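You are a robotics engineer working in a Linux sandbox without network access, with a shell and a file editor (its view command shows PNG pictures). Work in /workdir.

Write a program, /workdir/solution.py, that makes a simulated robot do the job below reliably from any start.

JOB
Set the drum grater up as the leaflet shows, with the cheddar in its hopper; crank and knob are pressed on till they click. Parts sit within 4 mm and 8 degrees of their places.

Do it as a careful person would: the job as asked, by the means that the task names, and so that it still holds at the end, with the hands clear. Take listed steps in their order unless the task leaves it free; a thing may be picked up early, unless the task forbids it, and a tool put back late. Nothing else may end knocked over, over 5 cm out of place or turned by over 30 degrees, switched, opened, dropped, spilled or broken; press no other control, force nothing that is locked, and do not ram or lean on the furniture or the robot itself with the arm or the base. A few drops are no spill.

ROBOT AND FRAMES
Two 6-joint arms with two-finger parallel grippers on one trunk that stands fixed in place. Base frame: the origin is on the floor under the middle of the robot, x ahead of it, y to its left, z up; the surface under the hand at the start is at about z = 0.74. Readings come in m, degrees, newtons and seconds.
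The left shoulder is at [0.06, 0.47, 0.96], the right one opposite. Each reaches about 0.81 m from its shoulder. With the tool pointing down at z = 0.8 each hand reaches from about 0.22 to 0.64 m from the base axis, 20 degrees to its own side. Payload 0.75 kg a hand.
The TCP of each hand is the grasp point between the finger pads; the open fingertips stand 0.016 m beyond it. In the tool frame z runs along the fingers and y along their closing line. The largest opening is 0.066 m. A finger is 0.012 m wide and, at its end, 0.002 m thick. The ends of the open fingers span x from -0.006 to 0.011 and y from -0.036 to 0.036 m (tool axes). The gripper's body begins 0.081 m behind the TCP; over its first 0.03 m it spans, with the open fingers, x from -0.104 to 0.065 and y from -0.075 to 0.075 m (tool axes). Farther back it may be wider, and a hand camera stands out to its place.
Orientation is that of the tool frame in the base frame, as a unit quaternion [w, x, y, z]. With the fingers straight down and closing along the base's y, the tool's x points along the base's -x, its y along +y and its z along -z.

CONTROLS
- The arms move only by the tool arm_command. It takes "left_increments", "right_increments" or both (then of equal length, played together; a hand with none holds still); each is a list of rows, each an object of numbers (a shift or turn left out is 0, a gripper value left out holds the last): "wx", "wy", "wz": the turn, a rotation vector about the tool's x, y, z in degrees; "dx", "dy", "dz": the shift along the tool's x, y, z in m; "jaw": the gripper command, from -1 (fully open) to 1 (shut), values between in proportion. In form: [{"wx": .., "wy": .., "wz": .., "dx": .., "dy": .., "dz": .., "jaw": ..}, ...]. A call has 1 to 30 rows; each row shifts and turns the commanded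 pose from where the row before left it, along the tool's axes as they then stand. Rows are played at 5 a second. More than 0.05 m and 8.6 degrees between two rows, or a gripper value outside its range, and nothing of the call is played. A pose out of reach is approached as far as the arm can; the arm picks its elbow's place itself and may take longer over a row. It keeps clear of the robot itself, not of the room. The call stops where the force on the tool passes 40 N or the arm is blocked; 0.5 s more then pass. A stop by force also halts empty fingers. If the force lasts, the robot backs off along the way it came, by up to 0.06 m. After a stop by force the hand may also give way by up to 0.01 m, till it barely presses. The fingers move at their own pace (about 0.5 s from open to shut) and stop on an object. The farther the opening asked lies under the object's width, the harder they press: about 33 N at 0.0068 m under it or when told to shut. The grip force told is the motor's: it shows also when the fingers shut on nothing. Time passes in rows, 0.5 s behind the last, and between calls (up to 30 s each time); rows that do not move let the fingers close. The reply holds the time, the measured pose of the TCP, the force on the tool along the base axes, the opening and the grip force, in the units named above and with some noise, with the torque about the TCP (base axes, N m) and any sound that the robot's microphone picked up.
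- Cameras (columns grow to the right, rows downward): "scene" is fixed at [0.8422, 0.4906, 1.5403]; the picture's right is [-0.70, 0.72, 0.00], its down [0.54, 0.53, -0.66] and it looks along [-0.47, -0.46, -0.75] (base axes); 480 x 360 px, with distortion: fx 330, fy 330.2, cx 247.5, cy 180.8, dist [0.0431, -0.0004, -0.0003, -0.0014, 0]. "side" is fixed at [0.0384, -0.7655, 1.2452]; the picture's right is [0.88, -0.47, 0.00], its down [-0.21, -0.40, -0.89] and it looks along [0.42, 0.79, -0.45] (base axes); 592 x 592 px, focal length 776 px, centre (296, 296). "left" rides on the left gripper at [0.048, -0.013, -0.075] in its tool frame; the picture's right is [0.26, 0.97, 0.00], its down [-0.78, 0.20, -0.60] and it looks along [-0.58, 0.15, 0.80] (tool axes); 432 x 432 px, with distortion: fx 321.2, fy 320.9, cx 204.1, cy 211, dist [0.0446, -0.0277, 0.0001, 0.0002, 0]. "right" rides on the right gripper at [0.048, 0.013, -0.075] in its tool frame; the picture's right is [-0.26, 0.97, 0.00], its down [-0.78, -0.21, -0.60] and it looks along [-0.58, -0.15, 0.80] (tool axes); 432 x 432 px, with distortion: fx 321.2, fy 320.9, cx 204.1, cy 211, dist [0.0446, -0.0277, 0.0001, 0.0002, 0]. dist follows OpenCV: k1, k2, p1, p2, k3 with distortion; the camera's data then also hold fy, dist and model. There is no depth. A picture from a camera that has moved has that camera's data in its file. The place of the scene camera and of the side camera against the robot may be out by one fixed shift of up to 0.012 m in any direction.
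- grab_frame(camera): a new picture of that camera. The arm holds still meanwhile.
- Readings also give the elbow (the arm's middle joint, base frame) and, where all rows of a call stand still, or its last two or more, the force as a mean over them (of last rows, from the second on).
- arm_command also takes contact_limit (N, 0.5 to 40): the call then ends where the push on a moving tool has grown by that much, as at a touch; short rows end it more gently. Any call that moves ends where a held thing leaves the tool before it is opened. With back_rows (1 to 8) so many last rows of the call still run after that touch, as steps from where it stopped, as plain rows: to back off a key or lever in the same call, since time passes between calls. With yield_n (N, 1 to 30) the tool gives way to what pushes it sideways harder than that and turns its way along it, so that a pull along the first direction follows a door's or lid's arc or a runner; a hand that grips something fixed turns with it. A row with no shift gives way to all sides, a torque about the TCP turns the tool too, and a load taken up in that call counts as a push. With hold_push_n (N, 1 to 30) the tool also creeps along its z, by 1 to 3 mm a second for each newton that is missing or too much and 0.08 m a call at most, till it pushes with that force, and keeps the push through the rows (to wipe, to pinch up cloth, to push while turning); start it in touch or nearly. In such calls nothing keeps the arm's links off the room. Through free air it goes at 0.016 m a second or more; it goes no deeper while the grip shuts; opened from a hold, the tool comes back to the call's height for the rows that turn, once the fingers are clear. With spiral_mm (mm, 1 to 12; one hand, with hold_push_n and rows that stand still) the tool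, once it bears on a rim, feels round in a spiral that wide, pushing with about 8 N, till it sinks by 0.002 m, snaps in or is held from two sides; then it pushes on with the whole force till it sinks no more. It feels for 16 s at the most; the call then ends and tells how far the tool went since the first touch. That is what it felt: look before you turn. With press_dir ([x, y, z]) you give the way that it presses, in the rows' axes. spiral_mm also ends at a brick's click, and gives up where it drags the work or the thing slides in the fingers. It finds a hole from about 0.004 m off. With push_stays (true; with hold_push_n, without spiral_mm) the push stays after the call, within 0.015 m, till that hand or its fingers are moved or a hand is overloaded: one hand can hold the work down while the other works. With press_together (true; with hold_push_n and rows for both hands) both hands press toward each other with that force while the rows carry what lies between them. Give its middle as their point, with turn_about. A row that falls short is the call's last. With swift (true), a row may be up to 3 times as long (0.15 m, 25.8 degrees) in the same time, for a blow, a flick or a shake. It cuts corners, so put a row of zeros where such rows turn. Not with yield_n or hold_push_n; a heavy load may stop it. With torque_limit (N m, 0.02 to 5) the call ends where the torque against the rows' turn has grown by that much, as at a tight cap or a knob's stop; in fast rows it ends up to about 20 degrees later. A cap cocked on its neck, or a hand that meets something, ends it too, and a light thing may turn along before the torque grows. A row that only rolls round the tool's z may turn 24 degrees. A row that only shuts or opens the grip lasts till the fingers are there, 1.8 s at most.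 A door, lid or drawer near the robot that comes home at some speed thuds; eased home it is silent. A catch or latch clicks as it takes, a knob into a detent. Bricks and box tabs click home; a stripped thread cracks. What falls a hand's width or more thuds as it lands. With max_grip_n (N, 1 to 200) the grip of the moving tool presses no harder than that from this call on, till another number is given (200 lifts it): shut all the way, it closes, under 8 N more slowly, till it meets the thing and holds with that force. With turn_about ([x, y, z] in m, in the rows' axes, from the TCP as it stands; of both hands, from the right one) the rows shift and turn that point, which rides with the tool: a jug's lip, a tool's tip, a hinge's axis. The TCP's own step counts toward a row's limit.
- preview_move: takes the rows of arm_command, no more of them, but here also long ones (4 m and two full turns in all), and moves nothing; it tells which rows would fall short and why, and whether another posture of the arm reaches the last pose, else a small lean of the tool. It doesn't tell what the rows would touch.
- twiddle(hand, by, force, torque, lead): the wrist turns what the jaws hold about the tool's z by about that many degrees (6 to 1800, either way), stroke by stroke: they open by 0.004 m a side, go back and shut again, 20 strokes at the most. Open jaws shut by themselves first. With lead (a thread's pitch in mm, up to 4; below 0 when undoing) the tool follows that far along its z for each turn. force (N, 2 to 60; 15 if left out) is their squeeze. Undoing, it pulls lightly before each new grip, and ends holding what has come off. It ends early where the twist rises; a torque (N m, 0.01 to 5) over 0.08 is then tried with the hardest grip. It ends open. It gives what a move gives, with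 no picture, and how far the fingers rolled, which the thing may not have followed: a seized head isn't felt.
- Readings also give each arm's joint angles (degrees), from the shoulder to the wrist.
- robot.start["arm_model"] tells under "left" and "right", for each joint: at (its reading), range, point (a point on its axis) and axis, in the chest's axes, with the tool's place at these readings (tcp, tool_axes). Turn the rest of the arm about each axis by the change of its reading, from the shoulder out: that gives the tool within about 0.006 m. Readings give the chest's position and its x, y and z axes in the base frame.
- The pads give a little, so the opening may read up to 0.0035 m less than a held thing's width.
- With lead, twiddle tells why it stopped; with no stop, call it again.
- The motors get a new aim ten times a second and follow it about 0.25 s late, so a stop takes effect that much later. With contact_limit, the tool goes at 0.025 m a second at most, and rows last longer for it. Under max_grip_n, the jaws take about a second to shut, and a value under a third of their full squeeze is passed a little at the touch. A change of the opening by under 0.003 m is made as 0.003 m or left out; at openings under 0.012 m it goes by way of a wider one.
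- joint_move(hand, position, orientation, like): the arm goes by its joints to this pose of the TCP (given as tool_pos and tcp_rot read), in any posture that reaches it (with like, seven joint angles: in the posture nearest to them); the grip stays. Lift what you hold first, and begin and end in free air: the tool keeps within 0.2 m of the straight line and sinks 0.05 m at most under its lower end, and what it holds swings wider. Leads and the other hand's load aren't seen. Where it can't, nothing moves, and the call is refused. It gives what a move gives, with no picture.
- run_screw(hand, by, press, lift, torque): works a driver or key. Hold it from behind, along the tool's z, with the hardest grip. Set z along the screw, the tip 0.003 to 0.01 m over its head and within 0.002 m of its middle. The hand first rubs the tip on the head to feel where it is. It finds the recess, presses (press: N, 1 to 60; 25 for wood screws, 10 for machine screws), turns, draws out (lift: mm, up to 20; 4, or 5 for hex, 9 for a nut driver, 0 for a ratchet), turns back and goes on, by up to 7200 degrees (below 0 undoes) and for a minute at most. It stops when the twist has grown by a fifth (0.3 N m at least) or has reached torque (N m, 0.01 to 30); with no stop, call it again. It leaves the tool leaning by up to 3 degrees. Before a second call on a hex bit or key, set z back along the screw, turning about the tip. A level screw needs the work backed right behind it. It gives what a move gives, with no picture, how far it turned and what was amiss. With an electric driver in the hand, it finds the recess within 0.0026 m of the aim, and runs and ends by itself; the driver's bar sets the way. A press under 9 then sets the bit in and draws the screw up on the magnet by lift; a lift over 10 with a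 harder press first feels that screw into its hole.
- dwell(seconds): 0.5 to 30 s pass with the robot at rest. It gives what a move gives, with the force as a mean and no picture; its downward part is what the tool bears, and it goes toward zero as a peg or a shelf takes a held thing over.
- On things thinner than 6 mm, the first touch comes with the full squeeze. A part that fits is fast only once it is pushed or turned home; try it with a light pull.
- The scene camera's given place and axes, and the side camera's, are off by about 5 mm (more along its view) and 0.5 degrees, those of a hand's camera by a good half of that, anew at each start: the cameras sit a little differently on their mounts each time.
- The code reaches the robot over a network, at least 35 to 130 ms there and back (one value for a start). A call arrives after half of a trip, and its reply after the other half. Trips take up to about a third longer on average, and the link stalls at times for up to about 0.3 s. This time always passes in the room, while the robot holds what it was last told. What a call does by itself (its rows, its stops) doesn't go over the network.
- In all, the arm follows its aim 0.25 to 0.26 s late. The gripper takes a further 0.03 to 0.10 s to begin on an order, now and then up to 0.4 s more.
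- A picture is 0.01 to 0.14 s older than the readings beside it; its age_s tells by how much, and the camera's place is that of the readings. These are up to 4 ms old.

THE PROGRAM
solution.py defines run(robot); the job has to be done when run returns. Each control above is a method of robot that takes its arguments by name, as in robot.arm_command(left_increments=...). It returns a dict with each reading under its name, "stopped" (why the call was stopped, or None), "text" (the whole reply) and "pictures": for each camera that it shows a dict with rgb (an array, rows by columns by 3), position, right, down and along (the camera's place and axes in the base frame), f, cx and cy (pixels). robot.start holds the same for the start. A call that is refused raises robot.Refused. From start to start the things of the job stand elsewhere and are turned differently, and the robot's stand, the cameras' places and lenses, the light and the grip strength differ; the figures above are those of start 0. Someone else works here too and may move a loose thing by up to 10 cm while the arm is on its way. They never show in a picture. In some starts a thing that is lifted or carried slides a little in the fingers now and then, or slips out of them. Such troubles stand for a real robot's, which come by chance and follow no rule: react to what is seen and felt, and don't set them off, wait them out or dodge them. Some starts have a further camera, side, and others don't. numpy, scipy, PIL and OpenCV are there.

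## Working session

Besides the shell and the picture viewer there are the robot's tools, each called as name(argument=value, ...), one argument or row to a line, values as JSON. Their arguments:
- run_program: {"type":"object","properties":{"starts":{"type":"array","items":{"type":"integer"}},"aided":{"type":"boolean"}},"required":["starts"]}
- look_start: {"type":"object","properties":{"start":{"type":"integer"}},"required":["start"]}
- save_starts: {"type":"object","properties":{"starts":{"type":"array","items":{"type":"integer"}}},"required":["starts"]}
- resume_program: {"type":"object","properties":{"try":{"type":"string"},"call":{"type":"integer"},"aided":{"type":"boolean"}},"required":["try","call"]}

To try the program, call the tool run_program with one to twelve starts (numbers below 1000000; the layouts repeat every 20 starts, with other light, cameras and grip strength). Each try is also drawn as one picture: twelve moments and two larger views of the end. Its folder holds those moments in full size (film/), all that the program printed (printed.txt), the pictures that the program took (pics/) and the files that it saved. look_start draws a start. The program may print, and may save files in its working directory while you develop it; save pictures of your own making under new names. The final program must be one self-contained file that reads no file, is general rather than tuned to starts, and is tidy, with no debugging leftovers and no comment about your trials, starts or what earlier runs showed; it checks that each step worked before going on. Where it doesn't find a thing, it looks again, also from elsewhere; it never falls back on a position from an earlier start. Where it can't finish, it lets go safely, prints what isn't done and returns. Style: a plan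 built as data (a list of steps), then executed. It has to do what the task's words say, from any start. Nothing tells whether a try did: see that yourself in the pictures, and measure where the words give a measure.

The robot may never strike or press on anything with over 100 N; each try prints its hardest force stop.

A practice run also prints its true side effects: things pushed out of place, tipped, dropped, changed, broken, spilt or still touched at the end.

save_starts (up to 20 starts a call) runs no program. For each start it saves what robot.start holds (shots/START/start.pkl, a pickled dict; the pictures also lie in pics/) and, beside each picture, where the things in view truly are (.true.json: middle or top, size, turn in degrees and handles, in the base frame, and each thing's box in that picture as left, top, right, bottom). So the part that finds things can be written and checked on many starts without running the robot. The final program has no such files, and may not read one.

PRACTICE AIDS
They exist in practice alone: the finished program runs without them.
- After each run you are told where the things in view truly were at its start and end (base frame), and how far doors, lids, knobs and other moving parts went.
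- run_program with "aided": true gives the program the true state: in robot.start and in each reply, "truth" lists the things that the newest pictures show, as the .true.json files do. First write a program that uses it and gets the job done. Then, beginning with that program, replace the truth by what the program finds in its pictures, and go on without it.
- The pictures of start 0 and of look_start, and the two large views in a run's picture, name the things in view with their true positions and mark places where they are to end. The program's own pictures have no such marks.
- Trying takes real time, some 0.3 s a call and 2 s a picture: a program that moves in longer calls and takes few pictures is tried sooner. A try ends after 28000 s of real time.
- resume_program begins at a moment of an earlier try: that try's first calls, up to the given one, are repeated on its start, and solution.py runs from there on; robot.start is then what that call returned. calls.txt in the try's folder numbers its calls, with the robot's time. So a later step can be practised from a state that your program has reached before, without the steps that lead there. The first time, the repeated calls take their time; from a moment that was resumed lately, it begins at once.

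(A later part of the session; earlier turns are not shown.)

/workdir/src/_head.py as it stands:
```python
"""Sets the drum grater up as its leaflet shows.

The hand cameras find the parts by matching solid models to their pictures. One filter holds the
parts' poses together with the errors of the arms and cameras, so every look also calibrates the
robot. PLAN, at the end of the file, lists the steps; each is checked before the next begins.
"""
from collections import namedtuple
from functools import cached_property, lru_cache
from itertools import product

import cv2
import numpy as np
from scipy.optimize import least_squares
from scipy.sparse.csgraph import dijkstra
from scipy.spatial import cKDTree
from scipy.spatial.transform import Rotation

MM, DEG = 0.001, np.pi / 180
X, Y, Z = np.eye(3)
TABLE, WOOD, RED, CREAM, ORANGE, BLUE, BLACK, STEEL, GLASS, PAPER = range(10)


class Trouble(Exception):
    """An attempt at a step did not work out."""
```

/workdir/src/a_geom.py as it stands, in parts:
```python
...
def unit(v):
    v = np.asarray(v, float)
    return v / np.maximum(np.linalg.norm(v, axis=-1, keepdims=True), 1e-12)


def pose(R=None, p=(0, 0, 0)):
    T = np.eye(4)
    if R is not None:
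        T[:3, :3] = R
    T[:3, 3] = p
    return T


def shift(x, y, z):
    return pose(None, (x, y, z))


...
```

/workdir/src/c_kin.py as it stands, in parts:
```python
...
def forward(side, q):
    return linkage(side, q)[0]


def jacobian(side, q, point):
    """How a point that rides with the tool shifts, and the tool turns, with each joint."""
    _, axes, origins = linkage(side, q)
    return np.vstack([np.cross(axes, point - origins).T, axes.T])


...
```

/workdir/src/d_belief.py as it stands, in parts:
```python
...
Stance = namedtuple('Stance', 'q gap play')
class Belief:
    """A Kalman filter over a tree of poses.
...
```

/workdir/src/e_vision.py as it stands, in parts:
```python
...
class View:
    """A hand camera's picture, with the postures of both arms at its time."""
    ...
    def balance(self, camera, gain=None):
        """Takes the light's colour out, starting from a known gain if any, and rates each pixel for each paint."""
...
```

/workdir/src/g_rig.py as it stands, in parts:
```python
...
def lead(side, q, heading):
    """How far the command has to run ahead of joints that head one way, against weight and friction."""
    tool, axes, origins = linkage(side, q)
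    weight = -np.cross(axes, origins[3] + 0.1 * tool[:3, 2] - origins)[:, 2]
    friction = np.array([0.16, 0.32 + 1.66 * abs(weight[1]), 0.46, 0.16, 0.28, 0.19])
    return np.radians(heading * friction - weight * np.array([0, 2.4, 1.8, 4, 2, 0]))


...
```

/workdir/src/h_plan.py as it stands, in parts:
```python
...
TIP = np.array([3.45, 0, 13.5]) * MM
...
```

```bash
cd /workdir && cat >> dev.py <<'E'
def loadlog(g):
    L=[];f=open(glob.glob(f'/workdir/runs/{g}*/log.pk')[0],'rb')
    while True:
        try:L.append(pickle.load(f))
        except EOFError:return L
def loadpk(f):
    d,vs,TR=pickle.load(open(f,'rb'));b=Belief();b.__dict__.update(d);b.stances={h:Stance(*s) for h,s in b.stances.items()};V=[]
    for p in vs:
        v=View(p['side'],p,{h:Stance(*s) for h,s in p['st'].items()});v.balance(b.pose(v.camera,v.stances),p['gain']);V.append(v)
    return b,V,TR
E
cat > t19.py <<'E'
from dev import *
L=loadlog('014');pq=None
for e in L:
    if e[0]=='sent' and 29<e[1]<48:
        _,c,h,orders,told,_,q,opt,r=e;T=forward(h,q)@shift(*TIP)
        if pq is not None:
            d=unit(T[:3,3]-(forward(h,pq)@shift(*TIP))[:3,3]);tau=jacobian(h,q,T[:3,3])[:3].T@d*14
            print(c,'tau',tau,'taut',np.degrees(told-q-lead(h,q,np.sign(q-pq))),'M',r[h+'_wrist_torque'])
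        pq=q
F=[e for e in L+loadlog('015') if e[0]=='follow']
for nm,sel in (('step',lambda n:n<=4),('short',lambda n:4<n<12),('long',lambda n:n>=12)):
    E=np.array([np.where(e[5],np.degrees(e[4]-e[3])*np.sign(e[6]),np.nan) for e in F[12:] if sel(e[2])]);print(nm,len(E),np.nanmedian(E,0),1.48*np.nanmedian(abs(E-np.nanmedian(E,0)),0))
E
python3 t19.py
```

```text
31 tau [ 4.38  2.01  3.91  0.27  2.78 -0.04] taut [ 1.15  0.69  0.56 -0.36  1.13  0.25] M [0.02, 0.0, 0.08]
32 tau [ 5.55  2.09  3.79  0.47  2.79 -0.05] taut [1.37 0.77 0.51 0.11 0.89 0.33] M [0.18, -0.11, 0.01]
33 tau [ 6.77  1.76  3.24  0.72  2.67 -0.05] taut [1.4  0.86 0.37 0.27 0.95 0.38] M [0.13, 0.38, -0.52]
34 tau [ 6.94  1.89  3.26  0.72  2.67 -0.05] taut [1.52 0.73 0.6  0.61 0.97 0.27] M [0.15, 0.45, -0.5]
35 tau [ 6.98  1.84  3.23  0.7   2.68 -0.05] taut [1.61 0.72 0.57 0.39 0.81 0.69] M [0.36, 0.4, -0.51]
36 tau [ 6.64  1.66  3.3   0.6   2.73 -0.05] taut [1.75 0.8  0.39 0.47 1.21 0.07] M [0.13, 0.56, -0.48]
37 tau [ 7.2   1.67  3.02  0.7   2.65 -0.05] taut [1.91 0.63 0.73 0.5  0.75 0.3 ] M [-0.04, 0.27, -0.3]
38 tau [ 7.23  1.56  2.93  0.69  2.64 -0.05] taut [1.78 0.77 0.47 0.79 0.98 0.15] M [0.18, 0.53, -0.62]
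39 tau [ 7.34  1.18  2.62  0.72  2.6  -0.05] taut [1.99 0.73 0.47 0.19 0.95 0.65] M [0.24, 0.36, -0.45]
40 tau [ 7.39  1.53  2.77  0.67  2.64 -0.05] taut [ 2.09  0.69  0.47 -0.07  0.93  1.03] M [0.24, 0.45, -0.53]
41 tau [ 7.39  1.18  2.55  0.68  2.61 -0.05] taut [2.07 0.77 0.38 0.39 1.17 0.5 ] M [0.02, 0.1, -0.32]
42 tau [ 7.61  1.24  2.36  0.71  2.55 -0.05] taut [2.22 0.65 0.57 0.19 0.88 0.68] M [-0.03, -0.19, -0.06]
43 tau [ 7.58  1.32  2.39  0.69  2.56 -0.05] taut [2.16 0.66 0.57 0.49 0.8  0.47] M [-0.05, 0.66, -0.54]
44 tau [ 7.6   1.09  2.2   0.71  2.52 -0.05] taut [1.98 0.79 0.38 0.82 0.81 0.2 ] M [0.11, 0.42, -0.43]
45 tau [ 7.88  0.51  1.37  0.83  2.29 -0.04] taut [2.33 0.7  0.51 0.33 0.7  0.59] M [0.05, -0.23, -0.01]
46 tau [ 7.65  1.16  2.12  0.67  2.53 -0.05] taut [ 2.24  0.8   0.16 -0.34  0.78  1.37] M [0.27, 0.58, -0.61]
47 tau [ 4.44  1.06 -1.92  0.79 -0.25 -0.  ] taut [-0.22 -1.18 -0.47  0.27  0.4  -0.39] M [0.22, 0.78, -0.52]
step 40 [-0.34 -0.25 -0.09 -0.11  0.07 -0.03] [0.22 0.19 0.15 0.3  0.13 0.26]
short 37 [ 0.05 -0.03  0.    0.04  0.05  0.02] [0.11 0.27 0.19 0.1  0.14 0.14]
long 43 [0.04 0.07 0.05 0.03 0.1  0.02] [0.11 0.25 0.31 0.17 0.21 0.22]
```

```bash
cd /workdir && ls && wc -l src/* 2>/dev/null; cat build.sh; cat ed.py; cat lg.sh
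```

```text
__pycache__
b1.pkl
build.sh
dev.py
ed.py
ex
fing.pkl
fitdim.py
g0.py
g1.py
kin0.py
lg.sh
m2.py
mont.py
old
pics
resume.txt
runs
shots
solution.py
src
start0
sv
t1.py
t10.py
t11.py
t12.py
t13.py
t14.py
t15.py
t16.py
t17.py
t18.py
t19.py
t2.py
t3.py
t4.py
t5.py
t6.py
t7.py
t8.py
t9.py
v
x0.py
    25 src/_head.py
   298 src/a_geom.py
    66 src/b_models.py
    65 src/c_kin.py
   134 src/d_belief.py
   251 src/e_vision.py
   279 src/f_find.py
   171 src/g_rig.py
   141 src/h_plan.py
   141 src/i_grasp.py
   155 src/j_see.py
   253 src/k_hand.py
    58 src/y_dev.py
    15 src/z_main.py
  2052 total
#!/bin/bash
# build.sh dev [extra files] | final
cd /workdir
if [ "$1" = final ]; then cat src/_head.py src/[a-x]_*.py src/z_*.py | grep -v '#DEV' > solution.py
else shift; (echo "import os;os.environ['OPENBLAS_NUM_THREADS']='1'"; cat src/_head.py src/[a-z]_*.py "$@") > solution.py; fi
python3 -m py_compile solution.py
def sub(f,*pairs):
    p='/workdir/src/'+[x for x in __import__('os').listdir('/workdir/src') if x.startswith(f)][0];s=open(p).read()
    for a,b in zip(pairs[::2],pairs[1::2]):
        assert s.count(a)==1,(s.count(a),a);s=s.replace(a,b)
    open(p,'w').write(s)
def cut(f,a,b,new):
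    p='/workdir/src/'+[x for x in __import__('os').listdir('/workdir/src') if x.startswith(f)][0];s=open(p).read()
    i=s.index(a);j=s.index(b,i+1) if b else len(s);open(p,'w').write(s[:i]+new+s[j:])
#!/bin/bash
# lg.sh RUNGLOB [exclude-regex]
cat /workdir/runs/$1*/log.txt | grep -vE "found|choose${2:+|$2}" | sed 's/  */ /g;s/\[ /[/g' | cut -c1-230
```

```bash
cd /workdir && cat src/_head.py src/a_geom.py src/b_models.py src/c_kin.py
```

```text
"""Sets the drum grater up as its leaflet shows.

The hand cameras find the parts by matching solid models to their pictures. One filter holds the
parts' poses together with the errors of the arms and cameras, so every look also calibrates the
robot. PLAN, at the end of the file, lists the steps; each is checked before the next begins.
"""
from collections import namedtuple
from functools import cached_property, lru_cache
from itertools import product

import cv2
import numpy as np
from scipy.optimize import least_squares
from scipy.sparse.csgraph import dijkstra
from scipy.spatial import cKDTree
from scipy.spatial.transform import Rotation

MM, DEG = 0.001, np.pi / 180
X, Y, Z = np.eye(3)
TABLE, WOOD, RED, CREAM, ORANGE, BLUE, BLACK, STEEL, GLASS, PAPER = range(10)


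class Trouble(Exception):
    """An attempt at a step did not work out."""


# ---------------------------------------------------------------- poses

def rot(axis, degrees):
    """Rotation matrix about a coordinate axis (0, 1, 2) or about a vector."""
    axis = np.eye(3)[axis] if np.isscalar(axis) else unit(axis)
    return cv2.Rodrigues(axis * np.radians(degrees))[0]


def unit(v):
    v = np.asarray(v, float)
    return v / np.maximum(np.linalg.norm(v, axis=-1, keepdims=True), 1e-12)


def pose(R=None, p=(0, 0, 0)):
    T = np.eye(4)
    if R is not None:
        T[:3, :3] = R
    T[:3, 3] = p
    return T


def shift(x, y, z):
    return pose(None, (x, y, z))


def inv(T):
    return pose(T[:3, :3].T, -T[:3, :3].T @ T[:3, 3])


def apply(T, points):
    return np.asarray(points) @ T[:3, :3].T + T[:3, 3]


def moved(T, by):
    T = T.copy()
    T[..., :3, 3] += by
    return T


def rotvec(R):
    v = 0.5 * np.array([R[2, 1] - R[1, 2], R[0, 2] - R[2, 0], R[1, 0] - R[0, 1]])
    sine, cosine = np.linalg.norm(v), 0.5 * (np.trace(R) - 1)
    if cosine < -0.99:
        return Rotation.from_matrix(R).as_rotvec()
    return v * (np.arctan2(sine, cosine) / sine if sine > 1e-12 else 1.0)


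def nudged(T, d):
    """T shifted by d[:3] and turned about its own origin by d[3:], both in the outer frame."""
    return pose(cv2.Rodrigues(np.array(d[3:], float))[0] @ T[:3, :3], T[:3, 3] + d[:3])


def delta(A, B):
    """The nudge that takes B to A."""
    return np.concatenate([A[:3, 3] - B[:3, 3], rotvec(A[:3, :3] @ B[:3, :3].T)])


def apart(A, B):
    """Distance and angle (degrees) between two poses."""
    d = delta(A, B)
    return np.linalg.norm(d[:3]), np.degrees(np.linalg.norm(d[3:]))


def skew(v):
    return np.array([[0, -v[2], v[1]], [v[2], 0, -v[0]], [-v[1], v[0], 0]])


def adjoint(T):
    """Carries a twist (shift, turn) from the frame T into the outer frame."""
    A = np.zeros((6, 6))
    A[:3, :3] = A[3:, 3:] = T[:3, :3]
    A[:3, 3:] = skew(T[:3, 3]) @ T[:3, :3]
    return A


def spread(mm, degrees):
    """Six standard deviations: of a shift and of a turn, each one number or three."""
    return np.r_[np.ones(3) * mm * MM, np.ones(3) * degrees * DEG]


def about(point, R):
    """The turn R about a point."""
    return pose(R, point - R @ point)


def frame(p, z, y=None):
    """A frame at p with the given z axis, its y as near to the given one as can be."""
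    z = unit(z)
    x = unit(np.cross(np.eye(3)[np.abs(z).argmin()] if y is None else y, z))
    return pose(np.column_stack([x, np.cross(z, x), z]), p)


def stacked(R, p):
    T = np.tile(np.eye(4), (len(R), 1, 1))
    T[:, :3, :3], T[:, :3, 3] = R, p
    return T


def sphere(n):
    z, a = 1 - (2 * np.arange(n) + 1) / n, np.arange(n) * np.pi * (3 - np.sqrt(5))
    return np.column_stack([np.sqrt(1 - z * z) * np.cos(a), np.sqrt(1 - z * z) * np.sin(a), z])


ASPECTS = sphere(200)


# ---------------------------------------------------------------- solid models

class Piece:
    """A convex solid lofted between two outlines (mm) along an axis; paint None cuts it away."""

    def __init__(self, paint, low, high, z0, z1, at=(0, 0), axis=2, soft=False):
        def lift(outline, z):
            flat = np.column_stack([outline + at, np.full(len(outline), z)])
            return np.roll(flat, (axis + 1) % 3, axis=1) * MM

        self.paint, self.soft = paint, soft
        self.low, self.high = lift(low, z0), lift(high, z1)
        self.sides = unit(np.cross(np.roll(self.low, -1, 0) - self.low, self.high - self.low))
        up = np.eye(3)[axis]
        self.normals = np.vstack([self.sides, -up, up])
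        self.offsets = np.r_[(self.sides * self.low).sum(1), -z0 * MM, z1 * MM]


def rectangle(a, b):
    return np.array([[a, b], [-a, b], [-a, -b], [a, -b]]) / 2


def circle(diameter, corners=36):
    a = (np.arange(corners) + 0.5) * 2 * np.pi / corners
    return np.column_stack([np.cos(a), np.sin(a)]) * diameter / (1 + np.cos(np.pi / corners))


def block(paint, a, b, z0, z1, at=(0, 0), axis=2, grow=0):
    return Piece(paint, rectangle(a, b), rectangle(a + grow, b + grow), z0, z1, at, axis)


def disc(paint, diameter, z0, z1, at=(0, 0), axis=2, grow=0, soft=False):
    corners = 36 if diameter > 30 else 20
    return Piece(paint, circle(diameter, corners), circle(diameter + grow, corners), z0, z1, at, axis, soft)


def plate(paint, a, b, radius, z0, z1):
    """A slab with round corners and soft edges, which show only in its outline."""
    middles = np.repeat(rectangle(a - 2 * radius, b - 2 * radius), 5, axis=0)
    angles = np.radians(np.repeat(np.arange(4) * 90, 5) + np.tile(np.linspace(0, 90, 5), 4))
    outline = middles + radius * np.column_stack([np.cos(angles), np.sin(angles)])
    return Piece(paint, outline, outline, z0, z1, soft=True)


def wedge(paint, low, high):
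    """A solid between two rectangles, each given as x0, x1, y0, y1, z."""
    ends = [np.array([[x1, y1], [x0, y1], [x0, y0], [x1, y0]], float) for x0, x1, y0, y1, _ in (low, high)]
    return Piece(paint, *ends, low[4], high[4])


class Shape:
    """Pieces added and cut in their order, with sample points on the edges and on the surface."""

    def __init__(self, *pieces, spacing=2.5):
        self.pieces, self.spacing = pieces, spacing * MM
        self.normals = np.vstack([p.normals for p in pieces]).astype(np.float32)
        self.offsets = np.concatenate([p.offsets for p in pieces]).astype(np.float32)
        self.starts = np.cumsum([0] + [len(p.offsets) for p in pieces[:-1]])
        self.paints = np.array([-1 if p.paint is None else p.paint for p in pieces])
        self.corners = np.vstack([np.vstack([p.low, p.high]) for p in pieces if p.paint is not None])
        self.middle = (self.corners.min(0) + self.corners.max(0)) / 2
        self.radius = np.linalg.norm(self.corners - self.middle, axis=1).max()
        self._sample_edges()
        self._sample_skin()

    def _depths(self, points):
        heights = self.normals @ np.asarray(points, np.float32).T - self.offsets[:, None]
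        return np.array([rows.max(0) for rows in np.split(heights, self.starts[1:])])

    def _paint_of(self, within):
        paint = np.full(within.shape[1:], -1)
        for k, colour in enumerate(self.paints):
            paint[within[k]] = colour
        return paint

    def paint_at(self, points):
        """The paint of the solid at each point, -1 in the air."""
        return self._paint_of(self._depths(points) < 0)

    def distance(self, points):
        """A lower bound of each point's distance from the solid, negative inside."""
        out = np.full(len(points), np.inf)
        for depth, colour in zip(self._depths(points), self.paints):
            out = np.minimum(out, depth) if colour >= 0 else np.maximum(out, -depth)
        return out

    def cast(self, eye, rays, reach=9.0):
        """The distance at which each ray meets the solid (9 where it does not), and the paint there."""
        ahead = rays @ (self.middle - eye)
        near = (np.sum((self.middle - eye) ** 2) - ahead ** 2 < self.radius ** 2) & (ahead - self.radius < reach)
        distance, paint = np.full(len(rays), 9.0), np.full(len(rays), -1)
        if near.any():
            slope = self.normals @ rays[near].T.astype(np.float32) + np.float32(1e-12)
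            t = (self.offsets - self.normals @ eye.astype(np.float32))[:, None] / slope
            enter = np.array([r.max(0) for r in np.split(np.where(slope < 0, t, 0), self.starts[1:])])
            leave = np.array([r.min(0) for r in np.split(np.where(slope > 0, t, 9), self.starts[1:])])
            probe = np.where(self.paints[:, None] >= 0, enter, leave) + 5e-5
            paints = self._paint_of((probe > enter[:, None]) & (probe < leave[:, None]))
            probe[paints < 0] = 9
            distance[near], paint[near] = probe.min(0), paints[probe.argmin(0), np.arange(near.sum())]
        return distance, paint

    def hides(self, eye, points):
        """Whether the solid lies between the eye and each point."""
        length = np.linalg.norm(points - eye, axis=1)
        return self.cast(eye, (points - eye) / length[:, None], length)[0] < length - 0.8 * MM

    def _sample_edges(self):
        rows, lines = [], 0
        for piece in self.pieces:
            is_round = len(piece.low) > 8
            for ring, cap in zip((piece.low, piece.high), piece.normals[-2:]):
                for a, b, side in zip(ring, np.roll(ring, -1, 0), piece.sides):
                    rows.append((a, b, lines, side * piece.soft, cap * piece.soft))
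                    lines += not is_round
                lines += 1
            for a, b, before, after in zip(piece.low, piece.high, np.roll(piece.sides, 1, 0), piece.sides):
                rows.append((a, b, lines, before * is_round, after * is_round))
                lines += 1
        a, b, line, before, after = (np.array(column) for column in zip(*rows))
        counts = np.maximum(1, np.round(np.linalg.norm(b - a, axis=1) / self.spacing)).astype(int)
        row = np.repeat(np.arange(len(a)), counts)
        share = np.concatenate([(np.arange(n) + 0.5) / n for n in counts])
        points, along = a[row] + (b - a)[row] * share[:, None], unit(b - a)[row]
        # A ring of probes round each sample tells whether the finished solid has an edge there.
        u = unit(np.cross(along, np.eye(3)[np.abs(along).argmin(1)]))
        angles = (np.arange(24) + 0.5) * np.pi / 12
        spokes = u[:, None] * np.cos(angles)[:, None] + np.cross(along, u)[:, None] * np.sin(angles)[:, None]
        paint = np.stack([self.paint_at(points + 0.2 * MM * spokes[:, k]) for k in range(24)], 1)
        filled = paint >= 0
        index = np.arange(len(points))
        first = (filled & ~np.roll(filled, 1, 1)).argmax(1)
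        last = (filled & ~np.roll(filled, -1, 1)).argmax(1)
        amount, smooth = filled.sum(1), before[row].any(1)
        gentle = (before * after).sum(1)[row] > 0.5
        crease = (np.abs(amount - 12) > 1) | (paint[index, first] != paint[index, last])
        keep = (amount > 1) & (amount < 23) & np.where(gentle, np.abs(amount - 12) <= 2, crease)
        twins = cKDTree(np.c_[points, np.abs(along) * 0.01]).query_pairs(0.3 * MM, output_type='ndarray')
        keep[twins[keep[twins[:, 0]], 1]] = False
        self.edge, self.along, self.line = points[keep], along[keep], line[row][keep]
        self.outward = -unit((spokes * filled[..., None]).sum(1))[keep]
        self.before, self.after, self.smooth = before[row][keep], after[row][keep], smooth[keep]
        self.src = (row[keep], share[keep])  #DEV

    def _sample_skin(self):
        rng = np.random.default_rng(0)
        points, normals = [], []
        for piece in self.pieces:
            a, b = piece.low, piece.high
            c, d = np.roll(a, -1, 0), np.roll(b, -1, 0)
            faces = [(a, c, d, piece.sides), (a, d, b, piece.sides),
                     (a, c, a * 0 + a.mean(0), a * 0 + piece.normals[-2]),
                     (b, d, b * 0 + b.mean(0), b * 0 + piece.normals[-1])]
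            p, q, r, n = (np.vstack(column) for column in zip(*faces))
            area = np.linalg.norm(np.cross(q - p, r - p), axis=1) / 2
            pick = rng.choice(len(area), int(area.sum() / (1.6 * self.spacing) ** 2) + 1, p=area / area.sum())
            w = rng.dirichlet(np.ones(3), len(pick))
            points.append(p[pick] * w[:, :1] + q[pick] * w[:, 1:2] + r[pick] * w[:, 2:])
            normals.append(n[pick] * (-1 if piece.paint is None else 1))
        points, normals = np.vstack(points), np.vstack(normals)
        paint = self.paint_at(points - 0.1 * MM * normals)
        keep = rng.permutation(np.flatnonzero((paint >= 0) & (self.paint_at(points + 0.1 * MM * normals) < 0)))
        self.skin, self.skin_normal, self.skin_paint = points[keep], normals[keep], paint[keep]

    def edges_from(self, eye):
        """Indices of the edge samples that show from the eye; glass hides none."""
        rays = self.edge - eye
        turning = (rays * self.before).sum(1) * (rays * self.after).sum(1) < 0
        index = np.flatnonzero(~self.smooth | turning)
        if self.paints[0] == GLASS:
            return index
        return index[~self.hides(eye, self.edge[index] + 0.25 * MM * self.outward[index])]

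    @cached_property
    def aspects(self):
        """For each of ASPECTS, a fixed number of the edge and surface samples that show from there."""
        def evenly(index, weight, n):
            total = np.cumsum(weight)
            return index[np.searchsorted(total, (np.arange(n) + 0.5) / n * total[-1])]

        edges, skins = [], []
        for way in ASPECTS:
            eye = self.middle + way * (0.22 + self.radius)
            index = self.edges_from(eye)
            edges.append(evenly(index, np.sqrt(1.001 - (self.along[index] @ way) ** 2), 64))
            index = np.flatnonzero(self.skin_normal[:400] @ way > 0)
            hidden = self.hides(eye, self.skin[index] + 0.25 * MM * self.skin_normal[index])
            skins.append(evenly(index, self.skin_normal[index] @ way * (1.001 - hidden), 32))
        return np.array(edges), np.array(skins)


# ---------------------------------------------------------------- the things

TABLE_TOP, BOARD_TOP = 0.74, 0.752
BORE = dict(at=(0, 50), axis=0)
BOARD = Shape(plate(WOOD, 270.3, 230.3, 12, 2, 11.2), spacing=8)
SHAPES = {
    'left board': BOARD,
    'right board': BOARD,
    'leaflet': Shape(wedge(PAPER, (-96, -94, -211, 211, 4), (54, 56, -211, 211, 266)), spacing=12),
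    'base': Shape(plate(RED, 179.5, 111.5, 25, 3, 11),
                  disc(RED, 69, 11, 15.5, (-38, 0)), disc(None, 63.5, 11, 15.5, (-38, 0)),
                  block(RED, 41, 41, 11, 34.2, (40, 0)), block(None, 29.4, 29.4, 11, 34.2, (40, 0)), spacing=3.5),
    'bowl': Shape(disc(BLUE, 59, 0, 3.6), disc(BLUE, 59, 3.6, 8.7, grow=16, soft=True),
                  disc(BLUE, 75, 8.7, 17.4, grow=10, soft=True), disc(BLUE, 85, 17.4, 46, grow=7),
                  disc(None, 58, 6, 17.4, grow=20, soft=True), disc(None, 78, 17.4, 46, grow=7.5),
                  disc(None, 82, 36, 60), spacing=3.5),
    'post': Shape(block(CREAM, 26, 26, 0, 22), block(CREAM, 32, 32, 22, 62), block(CREAM, 22, 22, 62, 76.5),
                  block(CREAM, 22, 22, 76.5, 78, grow=-3)),
    'barrel': Shape(disc(CREAM, 60, -35, -24, **BORE), disc(CREAM, 60, -24, 24, **BORE),
                    disc(CREAM, 60, 24, 41.7, **BORE), disc(CREAM, 60, 41.7, 43, grow=-2.6, **BORE),
                    block(CREAM, 48, 48, 68, 92), block(CREAM, 38, 38, 0, 17), block(CREAM, 31, 24, 17, 26),
                    disc(None, 54.5, -35, 37, **BORE), disc(None, 13, 37, 43, **BORE),
                    block(None, 43.5, 43.5, 82, 92), block(None, 37, 37, 50, 82), block(None, 25, 25, 0, 16.5)),
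    'drum': Shape(disc(BLACK, 58, 0, 14), disc(STEEL, 50, 14, 77), disc(BLACK, 50, 77, 79),
                  disc(BLACK, 50, 79, 82, grow=-6), disc(STEEL, 10.5, 82, 94), block(STEEL, 8, 8, 94, 107),
                  disc(None, 44, 0, 75)),
    'crank': Shape(disc(BLACK, 24, 0, 16, (-31, 0)), disc(BLACK, 24, 0, 10, (31, 0)), block(BLACK, 62, 15, 0, 9.9),
                   disc(STEEL, 8, 10, 29.5, (31, 0)), block(None, 10.5, 10.5, 0, 16, (-31, 0)), spacing=2),
    'knob': Shape(disc(RED, 24, 0, 30), disc(RED, 24, 30, 33, grow=-6), disc(None, 10.7, 0, 21), spacing=1.5),
    'hopper': Shape(block(GLASS, 41.5, 41.5, 0, 10), block(GLASS, 46, 46, 10, 52), block(None, 36, 36, 0, 52)),
    'cheddar': Shape(block(ORANGE, 31.6, 31.6, 0.2, 41.8)),
    'pusher': Shape(block(CREAM, 34, 34, 0, 40), block(CREAM, 44, 44, 40, 44), disc(RED, 22, 44, 58),
                    disc(RED, 22, 58, 60, grow=-4)),
}
BOARDS = ('left board', 'right board')
ROUND = ('bowl', 'knob')
SQUARE = ('post', 'drum', 'hopper', 'cheddar', 'pusher')

# The ways in which a loose thing rests on a level surface, the usual one first.
UPRIGHT, LYING, UPTURNED = np.eye(3), rot(0, 90), rot(0, 180)
RESTS = {
    'bowl': [UPRIGHT],
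    'cheddar': [UPRIGHT, LYING],
    'drum': [LYING, UPRIGHT],
    'crank': [LYING, rot(0, -90), UPRIGHT],
    'barrel': [UPRIGHT, LYING, rot(0, -90), UPTURNED],
    'pusher': [UPRIGHT, rot(0, 83)],
    'knob': [LYING, UPRIGHT, UPTURNED],
    'post': [UPRIGHT, LYING, UPTURNED],
    'hopper': [UPRIGHT, LYING, UPTURNED],
}


def twins(name, step=30):
    """The turns that leave a part looking and fitting the same."""
    angles = range(0, 360, step if name in ROUND else 90 if name in SQUARE else 360)
    turns = [pose(rot(2, a)) for a in angles]
    if name == 'cheddar':
        turns += [T @ about(SHAPES[name].middle, UPTURNED) for T in turns]
    return turns


def middle(name, T):
    return apply(T, SHAPES[name].middle)


# ---------------------------------------------------------------- the arms' geometry

SIDES = {'left': -1, 'right': 1}
OTHER = {'left': 'right', 'right': 'left'}
SHOULDER = {side: np.array([0.06, -0.47 * sign, 0.96]) for side, sign in SIDES.items()}
UPPER_ARM, FOREARM, HAND = np.array([0.05955, 0, 0.3]), 0.3, 0.1997
LIMITS = np.radians([[-170, 170], [-100, 66], [25, 174], [-170, 170], [8, 122], [-170, 170]])
MOUNT = {'left': nudged(np.eye(4), np.array([0.0482, -0.0128, -0.0737, -0.5441, -0.4191, 1.2643])),
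         'right': nudged(np.eye(4), np.array([0.0482, 0.0128, -0.0737, -0.4481, -0.5829, 1.7591]))}
FINGER = Shape(wedge(BLACK, (-14.2, 16, 3.1, 16.4, -20), (-1.5, 8.4, -0.25, 1.15, 16.5)), spacing=1.5)
FINGER_HULL = Shape(wedge(BLACK, (-25, 23, 4.8, 29.5, -50), (-2, 9, -0.7, 1.6, 17.1)),
                    wedge(BLACK, (-28, 34, 1, 36, -80), (-24, 31, 1, 33, -43)), spacing=6)


def hinge(axis, angle):
    c, s = np.cos(angle), np.sin(angle)
    return np.array([[c, -s, 0], [s, c, 0], [0, 0, 1]] if axis == 2 else [[c, 0, s], [0, 1, 0], [-s, 0, c]])


def linkage(side, q):
    """The tool's pose, the joints' axes and a point on each axis."""
    sign, shoulder = SIDES[side], SHOULDER[side]
    waist = hinge(2, sign * q[0])
    forearm = waist @ hinge(1, q[1] + q[2]) @ hinge(2, sign * q[3])
    tool = forearm @ hinge(1, q[4]) @ hinge(2, sign * q[5])
    elbow = shoulder + waist @ hinge(1, q[1]) @ UPPER_ARM
    wrist = elbow + forearm[:, 2] * FOREARM
    axes = np.array([sign * Z, waist[:, 1], waist[:, 1], sign * forearm[:, 2], forearm[:, 1], sign * tool[:, 2]])
    return pose(tool, wrist + tool[:, 2] * HAND), axes, np.array([shoulder, shoulder, elbow, wrist, wrist, wrist])


def forward(side, q):
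    return linkage(side, q)[0]


def jacobian(side, q, point):
    """How a point that rides with the tool shifts, and the tool turns, with each joint."""
    _, axes, origins = linkage(side, q)
    return np.vstack([np.cross(axes, point - origins).T, axes.T])


def inverse(side, T):
    """The joint angles, elbow up, for a tool pose or a stack of them; NaN where a pose is out of reach."""
    sign, upper, crook = SIDES[side], np.linalg.norm(UPPER_ARM), np.arctan2(UPPER_ARM[0], UPPER_ARM[2])
    x, y, z = np.moveaxis(T[..., :3, 3] - T[..., :3, 2] * HAND - SHOULDER[side], -1, 0)
    cosine = np.clip((x * x + y * y + z * z - upper ** 2 - FOREARM ** 2) / (2 * upper * FOREARM), -1, 1)
    bend, waist = np.arccos(cosine), np.arctan2(y, x)
    lift = np.arctan2(np.hypot(x, y), z) - np.arctan2(FOREARM * np.sin(bend), upper + FOREARM * cosine)
    u, v, w = np.moveaxis(T[..., :3, :3], (-2, -1), (0, 1))
    u, v = u * np.cos(waist) + v * np.sin(waist), v * np.cos(waist) - u * np.sin(waist)
    u, w = u * np.cos(lift + bend) - w * np.sin(lift + bend), w * np.cos(lift + bend) + u * np.sin(lift + bend)
    q = np.stack([sign * waist, lift - crook, bend + crook, sign * np.arctan2(v[2], u[2]),
                  np.arctan2(np.hypot(u[2], v[2]), w[2]), sign * np.arctan2(w[1], -w[0])], -1)
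    return np.where(allowed(q)[..., None], q, np.nan)


def allowed(q):
    return np.all((q > LIMITS[:, 0]) & (q < LIMITS[:, 1]), -1)


def fingers(tool, gap):
    """The frames of the two fingers; the second is mirrored."""
    return [tool @ pose(np.diag([1.0, way, 1.0]), (0, way * gap / 2, 0)) for way in (1, -1)]
```

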